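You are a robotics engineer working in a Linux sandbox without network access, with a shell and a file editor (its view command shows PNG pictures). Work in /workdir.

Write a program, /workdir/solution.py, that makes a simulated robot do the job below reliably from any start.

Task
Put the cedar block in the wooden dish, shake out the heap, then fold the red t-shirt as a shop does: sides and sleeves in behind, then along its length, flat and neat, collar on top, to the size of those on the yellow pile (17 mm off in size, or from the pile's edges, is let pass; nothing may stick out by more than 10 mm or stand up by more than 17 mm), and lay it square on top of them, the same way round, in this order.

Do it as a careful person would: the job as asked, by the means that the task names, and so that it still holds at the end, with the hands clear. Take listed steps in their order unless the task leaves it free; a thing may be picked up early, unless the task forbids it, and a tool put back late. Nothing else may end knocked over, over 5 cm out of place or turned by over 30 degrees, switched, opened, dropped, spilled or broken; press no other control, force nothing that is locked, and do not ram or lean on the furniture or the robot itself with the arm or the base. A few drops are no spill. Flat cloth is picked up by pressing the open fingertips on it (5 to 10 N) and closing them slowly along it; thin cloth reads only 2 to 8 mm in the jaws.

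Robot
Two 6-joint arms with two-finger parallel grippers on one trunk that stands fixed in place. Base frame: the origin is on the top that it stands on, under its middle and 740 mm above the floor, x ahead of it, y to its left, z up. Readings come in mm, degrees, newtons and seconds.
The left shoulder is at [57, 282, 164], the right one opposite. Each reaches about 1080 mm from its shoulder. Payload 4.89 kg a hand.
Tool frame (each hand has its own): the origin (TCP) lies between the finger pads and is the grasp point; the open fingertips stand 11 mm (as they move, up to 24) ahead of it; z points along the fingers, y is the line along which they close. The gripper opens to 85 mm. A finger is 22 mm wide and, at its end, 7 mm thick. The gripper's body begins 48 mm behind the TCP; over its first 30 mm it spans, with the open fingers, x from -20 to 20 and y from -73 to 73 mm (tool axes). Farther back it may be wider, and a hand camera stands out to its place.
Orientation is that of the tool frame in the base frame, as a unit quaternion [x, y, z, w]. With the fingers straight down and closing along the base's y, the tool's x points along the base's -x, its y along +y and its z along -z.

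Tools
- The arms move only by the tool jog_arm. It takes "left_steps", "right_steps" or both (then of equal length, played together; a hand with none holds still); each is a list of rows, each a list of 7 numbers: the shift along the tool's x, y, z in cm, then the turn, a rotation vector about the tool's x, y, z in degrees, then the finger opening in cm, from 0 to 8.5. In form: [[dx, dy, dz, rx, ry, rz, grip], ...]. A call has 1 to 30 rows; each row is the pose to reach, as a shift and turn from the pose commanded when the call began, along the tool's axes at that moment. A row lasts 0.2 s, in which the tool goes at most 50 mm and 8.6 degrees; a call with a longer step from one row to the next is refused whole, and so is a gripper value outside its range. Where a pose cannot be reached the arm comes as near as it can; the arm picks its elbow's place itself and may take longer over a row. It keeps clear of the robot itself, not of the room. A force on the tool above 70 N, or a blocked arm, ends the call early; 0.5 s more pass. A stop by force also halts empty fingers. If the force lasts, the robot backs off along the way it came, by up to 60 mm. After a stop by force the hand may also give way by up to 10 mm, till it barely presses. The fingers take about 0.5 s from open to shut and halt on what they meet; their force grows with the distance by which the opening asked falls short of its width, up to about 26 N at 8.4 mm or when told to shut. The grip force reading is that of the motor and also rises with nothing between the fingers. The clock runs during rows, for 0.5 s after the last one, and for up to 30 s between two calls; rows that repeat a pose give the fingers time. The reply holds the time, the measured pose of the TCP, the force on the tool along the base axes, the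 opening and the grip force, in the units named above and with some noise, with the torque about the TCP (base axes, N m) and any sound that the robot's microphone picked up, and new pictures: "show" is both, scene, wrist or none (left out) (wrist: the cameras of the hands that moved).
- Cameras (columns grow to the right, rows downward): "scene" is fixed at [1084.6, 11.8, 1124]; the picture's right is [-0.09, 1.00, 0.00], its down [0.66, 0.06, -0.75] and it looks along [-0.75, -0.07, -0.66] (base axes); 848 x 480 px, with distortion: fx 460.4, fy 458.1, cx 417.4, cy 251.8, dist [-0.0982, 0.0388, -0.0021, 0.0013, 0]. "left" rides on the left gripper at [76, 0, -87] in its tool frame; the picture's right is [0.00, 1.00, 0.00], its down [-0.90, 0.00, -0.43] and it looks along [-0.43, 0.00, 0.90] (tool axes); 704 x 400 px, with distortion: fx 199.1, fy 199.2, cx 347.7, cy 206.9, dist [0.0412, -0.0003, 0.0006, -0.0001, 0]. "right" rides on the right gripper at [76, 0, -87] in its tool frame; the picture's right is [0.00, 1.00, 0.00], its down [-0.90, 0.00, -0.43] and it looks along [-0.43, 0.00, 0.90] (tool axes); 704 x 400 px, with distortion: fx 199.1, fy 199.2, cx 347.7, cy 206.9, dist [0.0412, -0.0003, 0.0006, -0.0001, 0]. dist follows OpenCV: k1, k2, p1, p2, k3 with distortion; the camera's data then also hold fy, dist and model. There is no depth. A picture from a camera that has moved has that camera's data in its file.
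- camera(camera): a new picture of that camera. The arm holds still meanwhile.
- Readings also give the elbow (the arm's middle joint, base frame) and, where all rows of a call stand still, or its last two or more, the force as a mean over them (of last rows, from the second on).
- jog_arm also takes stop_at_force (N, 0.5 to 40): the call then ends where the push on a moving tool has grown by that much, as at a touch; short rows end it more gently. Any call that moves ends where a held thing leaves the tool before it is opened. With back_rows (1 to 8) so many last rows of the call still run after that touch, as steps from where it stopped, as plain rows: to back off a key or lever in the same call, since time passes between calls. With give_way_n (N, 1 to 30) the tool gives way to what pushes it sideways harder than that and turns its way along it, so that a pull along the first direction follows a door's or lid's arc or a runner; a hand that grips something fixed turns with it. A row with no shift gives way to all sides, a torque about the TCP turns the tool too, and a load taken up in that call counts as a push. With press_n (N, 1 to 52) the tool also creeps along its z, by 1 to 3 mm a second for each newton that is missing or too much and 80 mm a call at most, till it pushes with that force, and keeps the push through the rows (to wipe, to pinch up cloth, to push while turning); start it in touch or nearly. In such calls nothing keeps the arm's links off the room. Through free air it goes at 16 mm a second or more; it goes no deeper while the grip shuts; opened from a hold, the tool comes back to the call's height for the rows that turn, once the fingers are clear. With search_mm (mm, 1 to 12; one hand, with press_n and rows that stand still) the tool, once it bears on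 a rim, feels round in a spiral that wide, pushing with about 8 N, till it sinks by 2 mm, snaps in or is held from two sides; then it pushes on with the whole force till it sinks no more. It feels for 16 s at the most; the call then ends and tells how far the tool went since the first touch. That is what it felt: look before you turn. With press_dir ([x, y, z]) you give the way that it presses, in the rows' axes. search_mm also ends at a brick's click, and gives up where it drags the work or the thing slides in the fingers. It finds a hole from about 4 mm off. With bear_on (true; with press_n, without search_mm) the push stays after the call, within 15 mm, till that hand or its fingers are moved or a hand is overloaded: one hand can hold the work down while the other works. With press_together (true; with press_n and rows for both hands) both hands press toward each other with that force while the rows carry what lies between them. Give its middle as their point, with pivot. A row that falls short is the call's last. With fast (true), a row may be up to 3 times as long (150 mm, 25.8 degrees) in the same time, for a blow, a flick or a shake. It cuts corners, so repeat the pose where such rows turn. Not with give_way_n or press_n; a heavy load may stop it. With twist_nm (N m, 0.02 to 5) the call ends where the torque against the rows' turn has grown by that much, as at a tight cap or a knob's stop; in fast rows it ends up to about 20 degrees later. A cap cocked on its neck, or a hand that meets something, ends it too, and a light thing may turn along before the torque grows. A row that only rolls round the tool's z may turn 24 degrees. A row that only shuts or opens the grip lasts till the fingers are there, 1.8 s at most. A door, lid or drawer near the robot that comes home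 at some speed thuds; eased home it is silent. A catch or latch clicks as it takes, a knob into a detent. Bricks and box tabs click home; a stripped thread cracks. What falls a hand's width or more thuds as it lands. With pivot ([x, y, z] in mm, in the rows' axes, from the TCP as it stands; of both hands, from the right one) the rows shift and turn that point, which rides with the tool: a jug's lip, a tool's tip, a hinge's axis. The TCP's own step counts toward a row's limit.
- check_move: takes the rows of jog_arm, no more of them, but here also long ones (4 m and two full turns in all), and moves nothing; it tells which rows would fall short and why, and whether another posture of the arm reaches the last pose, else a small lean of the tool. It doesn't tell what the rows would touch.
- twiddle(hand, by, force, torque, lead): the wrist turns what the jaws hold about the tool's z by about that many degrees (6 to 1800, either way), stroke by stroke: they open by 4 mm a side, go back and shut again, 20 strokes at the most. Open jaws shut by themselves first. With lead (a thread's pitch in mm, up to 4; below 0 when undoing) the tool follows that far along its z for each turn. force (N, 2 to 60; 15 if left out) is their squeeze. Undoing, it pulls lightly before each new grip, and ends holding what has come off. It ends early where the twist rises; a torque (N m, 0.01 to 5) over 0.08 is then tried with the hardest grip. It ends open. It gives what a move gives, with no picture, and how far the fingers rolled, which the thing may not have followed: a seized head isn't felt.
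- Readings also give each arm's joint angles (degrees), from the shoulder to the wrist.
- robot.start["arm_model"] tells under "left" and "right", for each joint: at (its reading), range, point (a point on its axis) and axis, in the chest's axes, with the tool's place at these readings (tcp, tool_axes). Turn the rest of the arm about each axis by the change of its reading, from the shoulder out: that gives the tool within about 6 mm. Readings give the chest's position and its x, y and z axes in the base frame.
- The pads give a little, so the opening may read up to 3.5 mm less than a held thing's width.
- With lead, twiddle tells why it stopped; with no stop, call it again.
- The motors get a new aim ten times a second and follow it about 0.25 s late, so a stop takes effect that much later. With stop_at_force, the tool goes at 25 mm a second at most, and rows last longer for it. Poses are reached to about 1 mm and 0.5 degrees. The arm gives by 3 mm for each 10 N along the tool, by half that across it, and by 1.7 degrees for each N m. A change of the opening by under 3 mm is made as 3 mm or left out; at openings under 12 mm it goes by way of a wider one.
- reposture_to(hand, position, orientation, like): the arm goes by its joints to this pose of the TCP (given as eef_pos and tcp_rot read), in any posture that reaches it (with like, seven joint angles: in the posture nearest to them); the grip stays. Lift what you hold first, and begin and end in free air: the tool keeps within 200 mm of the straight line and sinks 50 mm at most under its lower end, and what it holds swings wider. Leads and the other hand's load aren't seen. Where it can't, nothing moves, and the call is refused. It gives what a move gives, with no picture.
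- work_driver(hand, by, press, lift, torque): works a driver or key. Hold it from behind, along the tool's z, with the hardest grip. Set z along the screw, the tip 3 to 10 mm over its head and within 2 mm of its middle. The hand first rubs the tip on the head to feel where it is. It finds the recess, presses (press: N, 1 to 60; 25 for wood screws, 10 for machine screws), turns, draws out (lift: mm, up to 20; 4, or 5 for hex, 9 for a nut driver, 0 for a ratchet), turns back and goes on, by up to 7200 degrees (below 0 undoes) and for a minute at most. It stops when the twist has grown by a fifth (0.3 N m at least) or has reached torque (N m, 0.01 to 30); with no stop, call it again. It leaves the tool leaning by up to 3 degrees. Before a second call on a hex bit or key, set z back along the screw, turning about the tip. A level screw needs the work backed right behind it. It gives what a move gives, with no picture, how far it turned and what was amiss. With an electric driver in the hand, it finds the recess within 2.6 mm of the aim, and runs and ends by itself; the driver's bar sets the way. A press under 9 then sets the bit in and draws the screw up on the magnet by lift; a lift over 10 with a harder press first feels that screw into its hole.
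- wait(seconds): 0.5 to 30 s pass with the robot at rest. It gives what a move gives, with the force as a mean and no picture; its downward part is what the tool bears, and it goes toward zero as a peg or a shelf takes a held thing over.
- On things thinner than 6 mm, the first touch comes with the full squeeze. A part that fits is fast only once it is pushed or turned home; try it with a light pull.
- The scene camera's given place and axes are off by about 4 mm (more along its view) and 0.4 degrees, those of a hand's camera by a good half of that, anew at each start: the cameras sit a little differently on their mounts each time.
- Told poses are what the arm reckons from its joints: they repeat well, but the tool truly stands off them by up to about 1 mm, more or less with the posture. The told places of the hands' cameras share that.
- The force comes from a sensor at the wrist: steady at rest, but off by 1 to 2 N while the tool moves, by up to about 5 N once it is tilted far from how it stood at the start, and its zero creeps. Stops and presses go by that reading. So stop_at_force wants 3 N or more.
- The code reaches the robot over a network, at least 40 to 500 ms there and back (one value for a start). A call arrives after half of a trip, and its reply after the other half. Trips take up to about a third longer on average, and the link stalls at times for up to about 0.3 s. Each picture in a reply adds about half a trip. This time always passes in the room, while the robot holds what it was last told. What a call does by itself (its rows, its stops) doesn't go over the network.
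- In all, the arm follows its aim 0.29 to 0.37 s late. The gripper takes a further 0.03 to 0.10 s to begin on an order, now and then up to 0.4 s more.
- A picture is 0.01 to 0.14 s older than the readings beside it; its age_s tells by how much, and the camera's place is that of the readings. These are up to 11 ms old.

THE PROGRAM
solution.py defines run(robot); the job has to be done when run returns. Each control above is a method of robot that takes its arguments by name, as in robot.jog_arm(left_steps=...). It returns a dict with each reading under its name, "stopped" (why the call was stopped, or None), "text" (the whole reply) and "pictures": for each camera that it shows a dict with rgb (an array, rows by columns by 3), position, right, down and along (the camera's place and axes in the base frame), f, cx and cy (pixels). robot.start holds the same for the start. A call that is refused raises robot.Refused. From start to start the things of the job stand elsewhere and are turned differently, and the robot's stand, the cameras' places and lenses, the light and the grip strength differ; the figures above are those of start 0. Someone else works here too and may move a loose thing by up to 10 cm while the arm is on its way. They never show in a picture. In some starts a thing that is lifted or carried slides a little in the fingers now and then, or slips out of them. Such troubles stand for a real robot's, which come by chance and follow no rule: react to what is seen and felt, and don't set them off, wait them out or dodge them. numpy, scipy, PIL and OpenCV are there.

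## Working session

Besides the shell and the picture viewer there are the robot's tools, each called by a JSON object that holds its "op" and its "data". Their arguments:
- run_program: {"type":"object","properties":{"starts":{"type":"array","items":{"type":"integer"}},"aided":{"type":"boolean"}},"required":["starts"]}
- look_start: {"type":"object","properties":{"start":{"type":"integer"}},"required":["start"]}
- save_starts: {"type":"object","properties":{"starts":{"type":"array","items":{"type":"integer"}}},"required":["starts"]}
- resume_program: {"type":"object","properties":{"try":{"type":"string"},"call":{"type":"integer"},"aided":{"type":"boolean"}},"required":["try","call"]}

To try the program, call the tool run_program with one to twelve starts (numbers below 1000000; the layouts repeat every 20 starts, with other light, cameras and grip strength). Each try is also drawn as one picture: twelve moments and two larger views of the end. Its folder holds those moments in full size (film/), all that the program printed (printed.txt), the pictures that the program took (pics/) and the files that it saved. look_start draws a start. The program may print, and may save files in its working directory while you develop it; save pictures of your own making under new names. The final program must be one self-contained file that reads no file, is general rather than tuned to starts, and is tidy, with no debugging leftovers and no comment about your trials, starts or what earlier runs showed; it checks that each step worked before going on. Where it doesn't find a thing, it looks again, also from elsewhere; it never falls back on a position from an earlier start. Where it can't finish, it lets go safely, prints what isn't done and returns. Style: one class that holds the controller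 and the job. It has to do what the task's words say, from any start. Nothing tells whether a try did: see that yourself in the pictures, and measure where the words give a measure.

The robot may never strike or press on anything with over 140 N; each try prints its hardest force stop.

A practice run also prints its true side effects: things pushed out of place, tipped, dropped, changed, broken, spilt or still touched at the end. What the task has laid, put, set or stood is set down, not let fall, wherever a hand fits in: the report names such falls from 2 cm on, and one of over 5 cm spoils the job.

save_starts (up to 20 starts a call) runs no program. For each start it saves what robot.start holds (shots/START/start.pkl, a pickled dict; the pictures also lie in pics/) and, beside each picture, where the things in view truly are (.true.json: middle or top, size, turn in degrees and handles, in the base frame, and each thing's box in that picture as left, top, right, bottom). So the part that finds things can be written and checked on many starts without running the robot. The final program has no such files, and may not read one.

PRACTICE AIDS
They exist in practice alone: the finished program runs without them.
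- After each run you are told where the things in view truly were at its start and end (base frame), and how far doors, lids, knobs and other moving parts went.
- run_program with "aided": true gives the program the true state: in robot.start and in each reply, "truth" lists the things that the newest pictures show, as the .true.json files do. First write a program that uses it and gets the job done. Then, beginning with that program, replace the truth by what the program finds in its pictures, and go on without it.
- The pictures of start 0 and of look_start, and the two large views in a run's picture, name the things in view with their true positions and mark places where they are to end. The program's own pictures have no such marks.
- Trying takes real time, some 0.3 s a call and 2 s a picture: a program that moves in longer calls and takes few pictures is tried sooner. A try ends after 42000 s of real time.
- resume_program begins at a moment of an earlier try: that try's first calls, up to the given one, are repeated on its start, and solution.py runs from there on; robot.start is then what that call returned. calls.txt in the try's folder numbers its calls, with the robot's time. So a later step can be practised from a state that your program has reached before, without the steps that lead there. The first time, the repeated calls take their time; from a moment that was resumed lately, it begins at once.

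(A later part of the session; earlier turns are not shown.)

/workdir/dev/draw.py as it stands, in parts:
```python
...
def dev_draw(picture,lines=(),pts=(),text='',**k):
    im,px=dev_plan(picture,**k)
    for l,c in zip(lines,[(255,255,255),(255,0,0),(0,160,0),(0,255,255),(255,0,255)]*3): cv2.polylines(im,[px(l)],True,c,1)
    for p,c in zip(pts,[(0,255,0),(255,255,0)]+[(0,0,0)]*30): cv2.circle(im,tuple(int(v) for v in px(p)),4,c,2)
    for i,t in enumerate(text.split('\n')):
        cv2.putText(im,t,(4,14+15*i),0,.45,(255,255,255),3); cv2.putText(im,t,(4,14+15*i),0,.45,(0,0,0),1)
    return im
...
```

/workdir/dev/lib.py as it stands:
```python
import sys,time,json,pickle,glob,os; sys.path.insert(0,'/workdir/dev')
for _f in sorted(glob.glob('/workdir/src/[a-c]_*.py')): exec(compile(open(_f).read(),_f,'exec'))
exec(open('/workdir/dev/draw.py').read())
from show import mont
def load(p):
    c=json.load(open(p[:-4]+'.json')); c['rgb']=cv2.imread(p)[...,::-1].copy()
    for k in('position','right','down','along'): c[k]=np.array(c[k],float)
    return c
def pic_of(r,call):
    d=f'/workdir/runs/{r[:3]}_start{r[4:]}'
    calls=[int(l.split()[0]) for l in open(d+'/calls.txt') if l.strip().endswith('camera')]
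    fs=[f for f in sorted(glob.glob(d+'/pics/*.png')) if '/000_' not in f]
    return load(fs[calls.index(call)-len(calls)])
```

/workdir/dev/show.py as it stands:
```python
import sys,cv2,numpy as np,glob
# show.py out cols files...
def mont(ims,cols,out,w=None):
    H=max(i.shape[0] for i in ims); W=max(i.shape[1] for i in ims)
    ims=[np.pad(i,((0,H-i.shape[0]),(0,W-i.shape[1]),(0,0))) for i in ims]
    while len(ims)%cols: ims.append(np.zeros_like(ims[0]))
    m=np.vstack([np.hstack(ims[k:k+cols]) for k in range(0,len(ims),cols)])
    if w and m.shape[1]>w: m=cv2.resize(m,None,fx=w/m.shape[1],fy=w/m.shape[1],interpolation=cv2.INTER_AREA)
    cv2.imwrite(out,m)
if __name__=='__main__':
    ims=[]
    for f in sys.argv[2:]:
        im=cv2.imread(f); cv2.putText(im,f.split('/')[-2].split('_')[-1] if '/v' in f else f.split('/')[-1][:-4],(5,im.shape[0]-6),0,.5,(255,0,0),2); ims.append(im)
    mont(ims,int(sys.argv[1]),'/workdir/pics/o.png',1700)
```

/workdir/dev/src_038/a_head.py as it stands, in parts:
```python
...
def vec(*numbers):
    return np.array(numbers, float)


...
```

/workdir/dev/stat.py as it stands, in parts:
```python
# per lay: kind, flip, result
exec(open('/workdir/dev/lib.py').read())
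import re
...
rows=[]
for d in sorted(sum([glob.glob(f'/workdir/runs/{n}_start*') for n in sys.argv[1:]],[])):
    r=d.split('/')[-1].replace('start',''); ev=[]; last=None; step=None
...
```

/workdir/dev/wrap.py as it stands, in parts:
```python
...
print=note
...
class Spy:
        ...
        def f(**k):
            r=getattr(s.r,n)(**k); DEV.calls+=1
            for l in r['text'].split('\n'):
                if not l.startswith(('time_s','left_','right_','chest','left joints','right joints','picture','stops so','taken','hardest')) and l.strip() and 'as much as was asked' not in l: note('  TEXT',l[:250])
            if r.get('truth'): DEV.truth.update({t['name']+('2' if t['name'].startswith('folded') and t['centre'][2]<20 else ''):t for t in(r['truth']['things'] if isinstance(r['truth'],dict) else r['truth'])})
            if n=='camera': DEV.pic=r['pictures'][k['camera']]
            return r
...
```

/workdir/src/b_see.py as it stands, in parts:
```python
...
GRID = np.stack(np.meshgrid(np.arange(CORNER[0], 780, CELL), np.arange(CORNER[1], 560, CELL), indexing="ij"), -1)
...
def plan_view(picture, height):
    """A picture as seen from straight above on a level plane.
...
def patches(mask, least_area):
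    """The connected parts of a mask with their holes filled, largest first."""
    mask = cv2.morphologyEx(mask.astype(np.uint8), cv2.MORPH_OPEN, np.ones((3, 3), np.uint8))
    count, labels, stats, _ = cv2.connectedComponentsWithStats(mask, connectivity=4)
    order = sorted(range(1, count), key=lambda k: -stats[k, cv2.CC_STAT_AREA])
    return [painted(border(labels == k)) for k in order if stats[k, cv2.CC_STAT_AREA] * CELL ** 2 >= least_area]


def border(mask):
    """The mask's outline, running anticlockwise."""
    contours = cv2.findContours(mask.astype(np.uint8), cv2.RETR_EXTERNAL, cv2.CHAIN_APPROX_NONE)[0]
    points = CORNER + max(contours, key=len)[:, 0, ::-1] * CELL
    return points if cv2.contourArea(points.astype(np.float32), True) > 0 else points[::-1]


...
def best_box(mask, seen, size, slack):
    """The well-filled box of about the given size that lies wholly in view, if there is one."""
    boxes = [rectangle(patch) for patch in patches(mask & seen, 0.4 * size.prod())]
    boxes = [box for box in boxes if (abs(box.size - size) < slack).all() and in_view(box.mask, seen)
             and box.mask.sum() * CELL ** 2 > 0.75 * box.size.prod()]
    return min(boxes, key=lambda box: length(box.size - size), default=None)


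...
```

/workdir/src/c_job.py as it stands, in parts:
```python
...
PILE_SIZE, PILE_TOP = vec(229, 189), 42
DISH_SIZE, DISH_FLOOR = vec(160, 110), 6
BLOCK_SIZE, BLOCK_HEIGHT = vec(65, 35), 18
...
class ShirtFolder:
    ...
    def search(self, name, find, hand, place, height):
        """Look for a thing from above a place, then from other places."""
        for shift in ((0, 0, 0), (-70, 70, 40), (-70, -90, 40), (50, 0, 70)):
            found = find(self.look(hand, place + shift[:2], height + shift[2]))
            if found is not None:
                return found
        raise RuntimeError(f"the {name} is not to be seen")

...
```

View /workdir/pics/o.png

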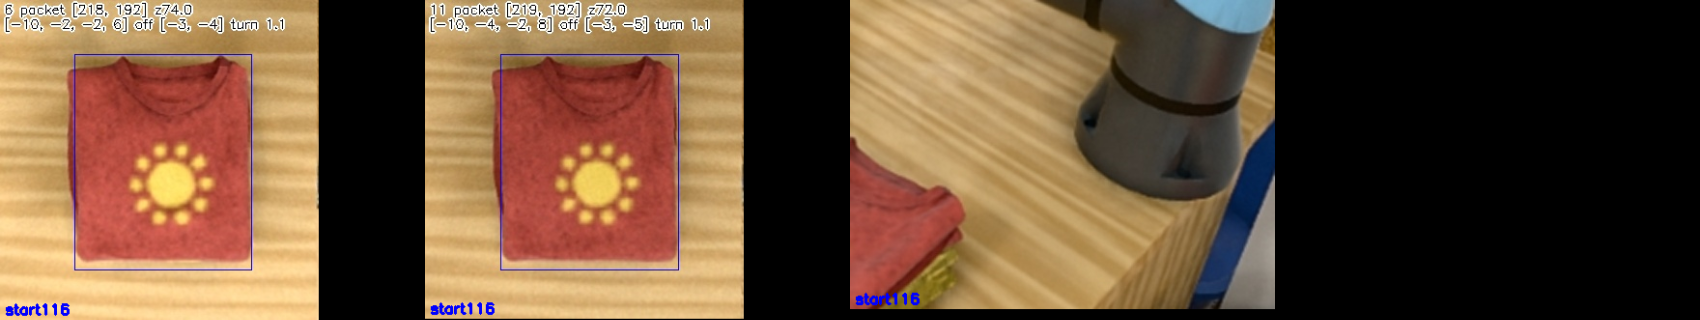

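```bash
cd /workdir; grep -h 'setback' runs/*/log.txt | cut -c17-120 | sort | uniq -c | sort -rn | head -30; echo; grep -H TEXT runs/*/log.txt | sed 's/^runs.\([^/]*\).*TEXT/\1/' | sed 's/[0-9.]\+/N/2g' | cut -d' ' -f2- | cut -c1-150 | sort | uniq -c | sort -rn | head -20; cat dev/exp/block.py; for f in runs/0{13,14,15,36,38}*/log.txt; do echo $f $(grep 'find_block\|find_dish' $f | sed "s/.*find_\(.\).*middle.: \(\[[-0-9, ]*\]\).*/\1\2/;s/.*find_\(.\).*None/\1None/;s/, /,/"); done | cut -c6-200 | tail -26
```

```text
     13 setback: the shirt is not to be seen
     11 setback: an arm fell short of its pose
      8 setback: a fold did not come out neatly
      6 setback: the shirt does not lie neatly
      6 setback: the cloth is not in the left hand
      5 setback: the shirt does not come to lie flat
      3 setback: the shirt has lost its shape
      3 setback: the shirt does not lie square on the pile
      3 setback: stopped in row 4 (right hand): the force on the tool passed its limit at 84 N (the readings are
      3 setback: stopped in row 4 (right hand): the force on the tool passed its limit at 82 N (the readings are
      2 setback: the cloth is not in the right hand
      2 setback: the block is not in the right hand
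      2 setback: stopped in row 4 (right hand): the force on the tool passed its limit at 83 N (the readings are
      2 setback: stopped in row 4 (left hand): the force on the tool passed its limit at 80 N (the readings are 
      1 setback: the block is not to be seen
      1 setback: the arms have no room for a move
      1 setback: stopped in row 6 (left hand): the force on the tool passed its limit at 82 N (the readings are 
      1 setback: stopped in row 6 (left hand): the force on the tool passed its limit at 78 N (the readings are 
      1 setback: stopped in row 5 (right hand): the held thing left the tool; the commanded pose is now the meas
      1 setback: stopped in row 5 (right hand): the force on the tool passed its limit at 83 N (the readings are
      1 setback: stopped in row 5 (right hand): the force on the tool passed its limit at 82 N (the readings are
      1 setback: stopped in row 5 (right hand): the force on the tool passed its limit at 80 N (the readings are
      1 setback: stopped in row 5 (left hand): the force on the tool passed its limit at 78 N (the readings are 
      1 setback: stopped in row 5 (left hand): the force on the tool passed its limit at 70 N (the readings are 
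      1 setback: stopped in row 4 (right hand): the force on the tool passed its limit at 94 N (the readings are
      1 setback: stopped in row 4 (right hand): the force on the tool passed its limit at 88 N (the readings are
      1 setback: stopped in row 4 (right hand): the force on the tool passed its limit at 85 N (the readings are
      1 setback: stopped in row 4 (right hand): the force on the tool passed its limit at 80 N (the readings are
      1 setback: stopped in row 4 (left hand): the force on the tool passed its limit at 88 N (the readings are 
      1 setback: stopped in row 4 (left hand): the force on the tool passed its limit at 83 N (the readings are 

     76 taken
     70 left hand out of reach, approached as far as the arm can: row N (row N: the arm would meet the other arm; short by N mm and N degrees)
     52 right hand out of reach, approached as far as the arm can: row N (row N: the arm would meet the other arm; short by N mm and N degrees)
     28 stopped in row N (left hand): the arm was blocked (arm near the other arm); the commanded pose is now the measured one
     16 stopped in row N (right hand): the force on the tool passed its limit at N N (the readings are from after the stop); the commanded pose is now the mea
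     12 stopped in row N (left hand): the force on the tool passed its limit at N N (the readings are from after the stop); the commanded pose is now the meas
      4 right hand out of reach, approached as far as the arm can: row N (row N: the arm would meet the robot's body; short by N mm and N degrees)
      2 stopped in row N (right hand): the held thing left the tool; the commanded pose is now the measured one
      1 the right upper arm leant on something, up to N N
      1 left hand out of reach, approached as far as the arm can: row N (row N: the arm would meet the robot's body; short by N mm and N degrees)
def experiment(J):
    J.survey(); J.clear_pile(); note(DEV.truth.get('cedar block'),DEV.truth.get('wooden dish'))
    J.see_shirt(); _draw(J)
015_start8/log.txt d[477,-527] b[466,214] b[465,213] dNone d[480,-528] b[480,-524]
015_start9/log.txt d[443,-481] b[457,290] b[455,292] dNone d[445,-482] b[446,-480]
036_start100/log.txt d[444,-497] b[489,257] b[488,258] dNone d[443,-496] b[444,-499]
036_start101/log.txt d[466,-519] b[429,153] b[430,161] dNone d[468,-521] b[470,-523]
036_start103/log.txt d[519,-488] b[483,272] b[478,274] dNone d[521,-490] b[522,-493]
036_start105/log.txt d[548,-512] b[494,230] b[424,257] b[422,258] dNone d[551,-513] b[550,-513]
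036_start106/log.txt d[324,-506] b[310,215] b[316,222] d[324,-507] bNone b[258,196] b[264,201] dNone d[325,-506] b[331,-509]
036_start107/log.txt d[490,-518] b[492,176] b[489,177] dNone d[493,-521] b[490,-519]
036_start109/log.txt d[443,-480] b[457,290] b[396,308] b[394,309] dNone d[445,-482] b[448,-479] d[444,-483] b[448,-480]
036_start110/log.txt d[277,-494] b[318,327] b[318,329] dNone d[278,-495] b[286,-496]
036_start113/log.txt d[451,-487] b[460,145] b[462,148] d[453,-487] bNone b[461,147] b[462,148] dNone d[453,-488] b[455,-487]
036_start114/log.txt d[359,-500] b[326,273] b[326,279] dNone d[360,-505] b[362,-497] d[359,-505] b[361,-498]
036_start115/log.txt d[396,-542] b[345,197] b[342,203] dNone d[404,-540] b[397,-547] d[404,-539] b[397,-546]
036_start119/log.txt d[429,-485] b[411,114] b[410,119] dNone d[430,-486] b[428,-489] d[430,-494] b[427,-496]
038_start102/log.txt d[486,-515] b[469,225] b[466,231] dNone d[490,-518] b[489,-519] d[490,-518] b[488,-520]
038_start104/log.txt d[483,-522] b[435,212] b[437,217] dNone d[486,-527] b[481,-518]
038_start108/log.txt d[472,-529] b[462,213] b[465,211] dNone d[476,-529] b[475,-529] d[476,-530] b[475,-528]
038_start111/log.txt d[444,-545] b[464,253] b[463,257] dNone d[447,-546] b[447,-547] d[447,-546] b[448,-546]
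038_start112/log.txt d[419,-501] b[461,241] b[462,242] dNone d[423,-503] b[421,-500] d[422,-503] b[422,-500]
038_start116/log.txt d[455,-565] b[434,290] b[434,293] dNone d[459,-566] b[457,-567]
038_start117/log.txt d[431,-481] b[422,293] b[424,300] dNone d[435,-482] b[431,-481]
038_start118/log.txt d[454,-495] b[447,309] b[406,312] b[377,311] b[375,312] dNone d[457,-496] b[458,-498] d[456,-496] b[457,-501]
038_start126/log.txt d[329,-499] b[315,220] b[312,222] dNone d[329,-502] b[332,-496]
038_start127/log.txt d[486,-518] b[488,176] b[488,181] dNone d[489,-522] b[488,-518]
038_start130/log.txt d[276,-496] b[317,323] b[316,327] dNone d[277,-497] b[281,-500]
038_start134/log.txt d[363,-512] b[329,268] b[323,274] dNone d[363,-512] b[361,-519]
```

```bash
cd /workdir; for k in 036_start106 036_start113 036_start115 036_start119 038_start118; do echo "## $k"; sed -n '1,/== draw_out/p' runs/$k/log.txt | grep -v cloth | cut -c1-200; done; grep -l 'block is not to be seen' runs/*/log.txt; grep -l 'held thing' runs/*/log.txt; cat > /tmp/t.py <<'E'
exec(open('/workdir/dev/lib.py').read())
ims=[]
for r in('038_102','038_130','036_115','038_111'):
    c=[int(l.split()[0]) for l in open(f'/workdir/runs/{r[:3]}_start{r[4:]}/log.txt') if 'find_dish None' in l][0]
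    p=pic_of(r,c); colour,seen=plan_view(p,20); m=(colour@vec(-2,1,.5)<-.33)&seen; x,y=p['position'][:2]
    ims+=[p['rgb'][:,150:550,::-1].copy(),dev_draw(p,[border(q) for q in patches(m,2000)][:3]+[border(seen)],text=r,height=20,box=(x-200,x+200,y-200,y+200),s=1)]
mont(ims,4,'/workdir/pics/o.png')
E
python3 /tmp/t.py
```

```text
## 036_start106
  5     4     6 find_dish {'middle': [324, -506], 'angle': 10.1, 'size': [161, 114]}
  5     4     6 find_pile None
  7     7     9 find_pile {'middle': [298, 213], 'angle': 215.4, 'size': [224, 193]}
  7     7     9 edge 470.0
  7     7     9 == move_block
  9    11    13 find_block {'middle': [310, 215], 'angle': 138.4, 'size': [63, 33], 'floor': np.int64(42)}
 11    16    18 find_block {'middle': [316, 222], 'angle': 138.0, 'size': [66, 34], 'floor': np.int64(42)}
 14    22    22 setback: the block is not in the right hand
 18    31    30 find_dish {'middle': [324, -507], 'angle': 10.5, 'size': [160, 110]}
 19    31    31 find_block None
 21    34    34 find_pile {'middle': [298, 211], 'angle': 215.2, 'size': [225, 190]}
 21    34    34 == move_block
 23    37    38 find_block {'middle': [258, 196], 'angle': 135.0, 'size': [63, 33], 'floor': np.int64(42)}
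 25    43    43 find_block {'middle': [264, 201], 'angle': 132.7, 'size': [69, 34], 'floor': np.int64(42)}
 30    54    55 find_dish None
 32    58    60 release l[520, 570, 280, 0, 0, 0] o=85.1 F[0, 0, 0] r[325, -506, 19, 10, 0, 0] o=34.8 F[0, 0, 0]
 35    62    64 find_dish {'middle': [325, -506], 'angle': 10.8, 'size': [159, 111]}
 36    62    65 find_block {'middle': [331, -509], 'angle': 8.5, 'size': [72, 45], 'floor': np.int64(6)}
 38    65    68 find_pile {'middle': [298, 211], 'angle': 215.8, 'size': [225, 190]}
 42    70    73 == draw_out
## 036_start113
  5     4     6 find_dish {'middle': [451, -487], 'angle': 36.4, 'size': [164, 116]}
  5     4     6 find_pile {'middle': [446, 155], 'angle': 164.4, 'size': [221, 190]}
  5     4     6 edge 620.0
  5     4     6 == move_block
  7     8     9 find_block {'middle': [460, 145], 'angle': 90.0, 'size': [64, 34], 'floor': np.int64(42)}
  9    13    13 find_block {'middle': [462, 148], 'angle': 90.0, 'size': [66, 34], 'floor': np.int64(42)}
 13    18    22   TEXT stopped in row 5 (right hand): the held thing left the tool; the commanded pose is now the measured one
 13    20    22 setback: stopped in row 5 (right hand): the held thing left the tool; the commanded pose is now the measured one
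 17    26    28 find_dish {'middle': [453, -487], 'angle': 36.2, 'size': [163, 113]}
 18    26    28 find_block None
 20    30    31 find_pile {'middle': [445, 150], 'angle': 163.1, 'size': [221, 184]}
 20    30    31 == move_block
 22    34    35 find_block {'middle': [461, 147], 'angle': 90.0, 'size': [64, 32], 'floor': np.int64(42)}
 24    38    39 find_block {'middle': [462, 148], 'angle': 90.0, 'size': [66, 34], 'floor': np.int64(42)}
 29    48    49 find_dish None
 31    53    55 release l[520, 570, 280, 0, 0, 0] o=85.2 F[0, 0, 0] r[455, -487, 13, 36, 0, 0] o=34.8 F[1, 0, 1]
 34    57    59 find_dish {'middle': [453, -488], 'angle': 36.1, 'size': [164, 114]}
 35    57    60 find_block {'middle': [455, -487], 'angle': 35.2, 'size': [72, 42], 'floor': np.int64(6)}
 37    61    63 find_pile {'middle': [445, 150], 'angle': 162.7, 'size': [221, 183]}
 41    67    70 == draw_out
## 036_start115
  5     4     5 find_dish {'middle': [396, -542], 'angle': 180.0, 'size': [162, 114]}
  5     4     5 find_pile {'middle': [336, 200], 'angle': 185.9, 'size': [227, 189]}
  5     4     5 edge 518.0
  5     4     5 == move_block
  7     8     9 find_block {'middle': [345, 197], 'angle': 111.0, 'size': [66, 35], 'floor': np.int64(42)}
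  9    11    12 find_block {'middle': [342, 203], 'angle': 111.4, 'size': [69, 36], 'floor': np.int64(42)}
 14    22    26 find_dish None
 16    26    31 release l[520, 570, 280, 0, 0, 0] o=85.2 F[0, 0, 0] r[398, -542, 19, 0, 0, 0] o=34.7 F[0, 0, 0]
 19    30    35 find_dish {'middle': [404, -540], 'angle': 180.0, 'size': [154, 114]}
 20    30    36 find_block {'middle': [397, -547], 'angle': 180.0, 'size': [72, 44], 'floor': np.int64(6)}
 22    33    39 find_pile {'middle': [333, 200], 'angle': 187.8, 'size': [225, 186]}
 26    38    44 == draw_out
## 036_start119
  5     4     5 find_dish {'middle': [429, -485], 'angle': 158.6, 'size': [166, 116]}
  5     4     5 find_pile {'middle': [393, 114], 'angle': 185.7, 'size': [224, 195]}
  5     4     5 edge 568.0
  5     4     5 == move_block
  7     7     9 find_block {'middle': [411, 114], 'angle': 110.0, 'size': [64, 33], 'floor': np.int64(42)}
  9    10    12 find_block {'middle': [410, 119], 'angle': 111.3, 'size': [66, 34], 'floor': np.int64(42)}
 14    20    23 find_dish None
 16    25    28 release l[520, 570, 280, 0, 0, 0] o=85.2 F[-1, 0, -1] r[429, -485, 4, -21, 0, 0] o=34.8 F[0, 0, 0]
 19    29    32 find_dish {'middle': [430, -486], 'angle': 158.2, 'size': [163, 113]}
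 20    29    33 find_block {'middle': [428, -489], 'angle': 158.2, 'size': [71, 44], 'floor': np.int64(6)}
 22    32    36 find_pile {'middle': [394, 111], 'angle': 186.2, 'size': [223, 186]}
 26    37    41 == draw_out
## 038_start118
  5     4     8 find_dish {'middle': [454, -495], 'angle': 174.8, 'size': [164, 115]}
  5     4     8 find_pile {'middle': [436, 299], 'angle': 208.1, 'size': [220, 184]}
  5     4     8 edge 618.0
  5     4     8 == move_block
  7     8    13 find_block {'middle': [447, 309], 'angle': 132.0, 'size': [64, 34], 'floor': np.int64(42)}
  9    11    17 find_block {'middle': [406, 312], 'angle': 130.9, 'size': [65, 35], 'floor': np.int64(42)}
 11    12    20 find_block {'middle': [377, 311], 'angle': 132.3, 'size': [65, 35], 'floor': np.int64(42)}
 13    14    23 find_block {'middle': [375, 312], 'angle': 132.3, 'size': [66, 33], 'floor': np.int64(42)}
 18    25    39 find_dish None
 20    30    46 release l[520, 570, 280, 0, 0, 0] o=85.3 F[0, -1, 0] r[455, -495, 7, -5, 0, 0] o=34.7 F[0, -1, 1]
 23    33    52 find_dish {'middle': [457, -496], 'angle': 174.6, 'size': [158, 112]}
 24    33    53 find_block {'middle': [458, -498], 'angle': 180.0, 'size': [70, 42], 'floor': np.int64(6)}
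 26    36    56 find_pile {'middle': [437, 299], 'angle': 207.6, 'size': [220, 183]}
 28    38    61 == draw_out
runs/015_start17/log.txt
runs/015_start8/log.txt
runs/036_start113/log.txt
```

View /workdir/pics/o.png

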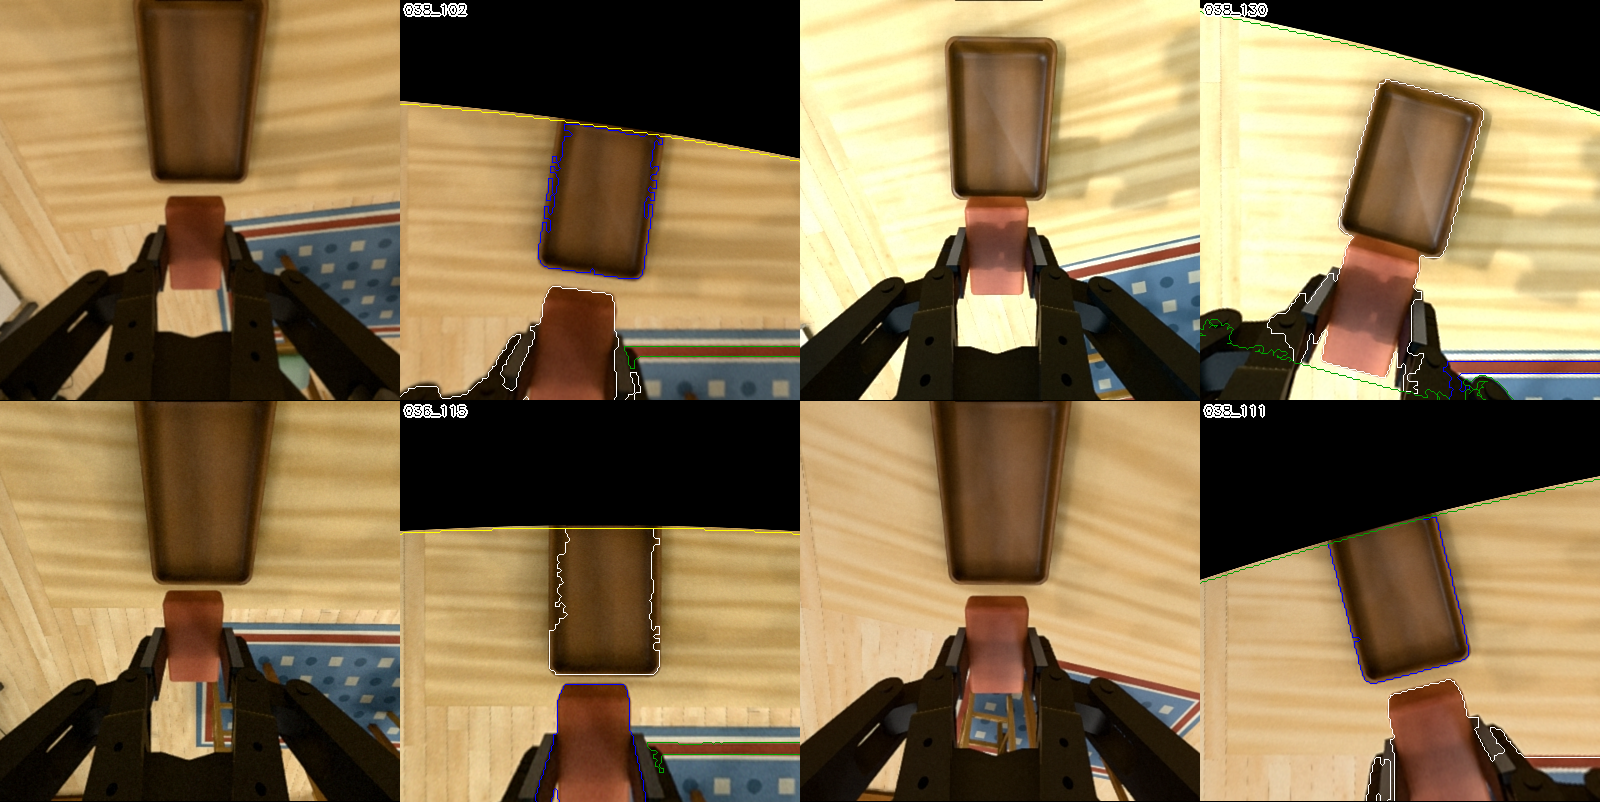

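```bash
cd /workdir; sed -n '1,/== draw_out/p' runs/015_start17/log.txt | grep -v cloth | cut -c1-150; cat > dev/marg.py <<'E'
exec(open('/workdir/dev/lib.py').read())
import re
# for which thresholds is each thing found in the pictures in which it was looked for
def rng(f,ts): return ''.join('#' if f(t) else '.' for t in ts)
for d in sorted(sum([glob.glob(f'/workdir/runs/{n}_start*') for n in sys.argv[1:]],[])):
    r=d.split('/')[-1].replace('start',''); L=open(d+'/log.txt').read(); e=float(re.search(r'edge (\d+)',L)[1]); table=GRID[...,0]<e+25; out=[]
    for name,h,f,size,slack,ts,pick in(('dish',20,lambda c,t:c@vec(-2,1,.5)<-t,DISH_SIZE,22,np.arange(.15,.6,.045),(0,-1)),('pile',34,lambda c,t:c@vec(-2,1,.15)>t,PILE_SIZE,35,np.arange(.07,.37,.03),(1,-1)),('block',57,lambda c,t:c[...,0]>t,BLOCK_SIZE,21,np.arange(.17,.56,.04),(0,1))):
        cs=[int(x) for x in re.findall(r'(\d+) +\d+ +\d+ find_'+name,L)]
        for i in pick:
            try: colour,seen=plan_view(pic_of(r,cs[i]),h)
            except Exception: continue
            out.append(rng(lambda t:best_box(f(colour,t)&table,seen,size,slack) is not None,ts))
        out.append('|')
    print(r.ljust(8),*out,flush=True)
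E
(python3 dev/marg.py 013 015 > /tmp/m1 & python3 dev/marg.py 036 038 > /tmp/m2; wait); echo '             ^ is the 5th';  cat /tmp/m1 /tmp/m2
```

```text
  5     4     6 find_dish {'middle': [439, -484], 'angle': 13.4, 'size': [164, 116]}
  5     4     6 find_pile {'middle': [411, 299], 'angle': 163.4, 'size': [224, 187]}
  5     4     6 edge 624.0
  5     4     6 == move_block
  7     8    12 find_block {'middle': [428, 291], 'angle': 90.0, 'size': [64, 34], 'floor': 42}
  9    11    16 find_block {'middle': [424, 296], 'angle': 90.0, 'size': [66, 34], 'floor': 42}
 14    21    31 find_dish None
 16    26    37 release l[520, 570, 280, 0, 0, 0] o=85.2 F[0, -1, 0] r[439, -484, 12, 14, 0, 0] o=35.2 F[0, 0, 1]
 19    29    42 find_dish {'middle': [441, -483], 'angle': 14.0, 'size': [164, 113]}
 20    29    43 find_block {'middle': [442, -484], 'angle': 13.2, 'size': [72, 39], 'floor': 0}
 20    29    43 == move_block
 22    34    49 find_block None
 24    35    52 find_block None
 26    37    55 find_block None
 28    39    58 find_block None
 28    39    58 setback: the block is not to be seen
 30    44    63 find_dish {'middle': [441, -483], 'angle': 13.6, 'size': [163, 113]}
 31    44    65 find_block {'middle': [442, -484], 'angle': 14.0, 'size': [70, 38], 'floor': 6}
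 35    48    72 == draw_out
             ^ is the 5th
036_100  .######### ########## | ########## ########## | ########.. ########.. |
036_101  ..######## .######### | ########## ########## | ########.. #######... |
036_103  ..######## ########## | ########## ########## | ########.. ########.. |
036_105  ..######## .######### | ########## ########## | ########.. #########. |
036_106  .######### ########.. | ########## ########## | ########.. #########. |
036_107  ..#######. ########## | ########## ########## | ########.. ######.... |
036_109  ..######## ########## | #########. ########## | #######... ########.. |
036_110  .......... ########## | ########## ########## | #########. ########.. |
036_113  .######### ########## | #########. ########.. | #######... #######... |
036_114  ..######## ########## | ########## ########## | ########.. #######... |
036_115  ########## ########.. | ########## ########## | ########.. ########.. |
036_119  ..######## .######### | ########## ########## | ########.. #######... |
038_102  .########. ########## | ########## ########## | ########.. #######... |
038_104  ..#######. ########## | ########## ########## | ########.. #######... |
038_108  ..#####... ########## | ########## ########## | ########.. ########.. |
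038_111  ..#######. ########## | #########. #########. | #######... #######... |
038_112  ..#####... ########## | ########## ########## | ########.. #####..... |
038_116  ..######## ########## | ########## ########## | ########.. #######... |
038_117  .######### .######### | ########## ########## | ########.. ########.. |
038_118  ..######## ########## | ########## ########## | ########.. ########.. |
038_126  ..######## ########## | ########## ########## | #######... ########.. |
038_127  .########. ########## | ########## ########## | #######... #######... |
038_130  .......... ########## | ########## ########## | ########## #######... |
038_134  .########. .######### | ########.. ########.. | #######... ########.. |Traceback (most recent call last):
  File "/workdir/dev/marg.py", line 6, in <module>
    r=d.split('/')[-1].replace('start',''); L=open(d+'/log.txt').read(); e=float(re.search(r'edge (\d+)',L)[1]); table=GRID[...,0]<e+25; out=[]
                                                                                 ~~~~~~~~~~~~~~~~~~~~~~~~~~^^^
TypeError: 'NoneType' object is not subscriptable
```

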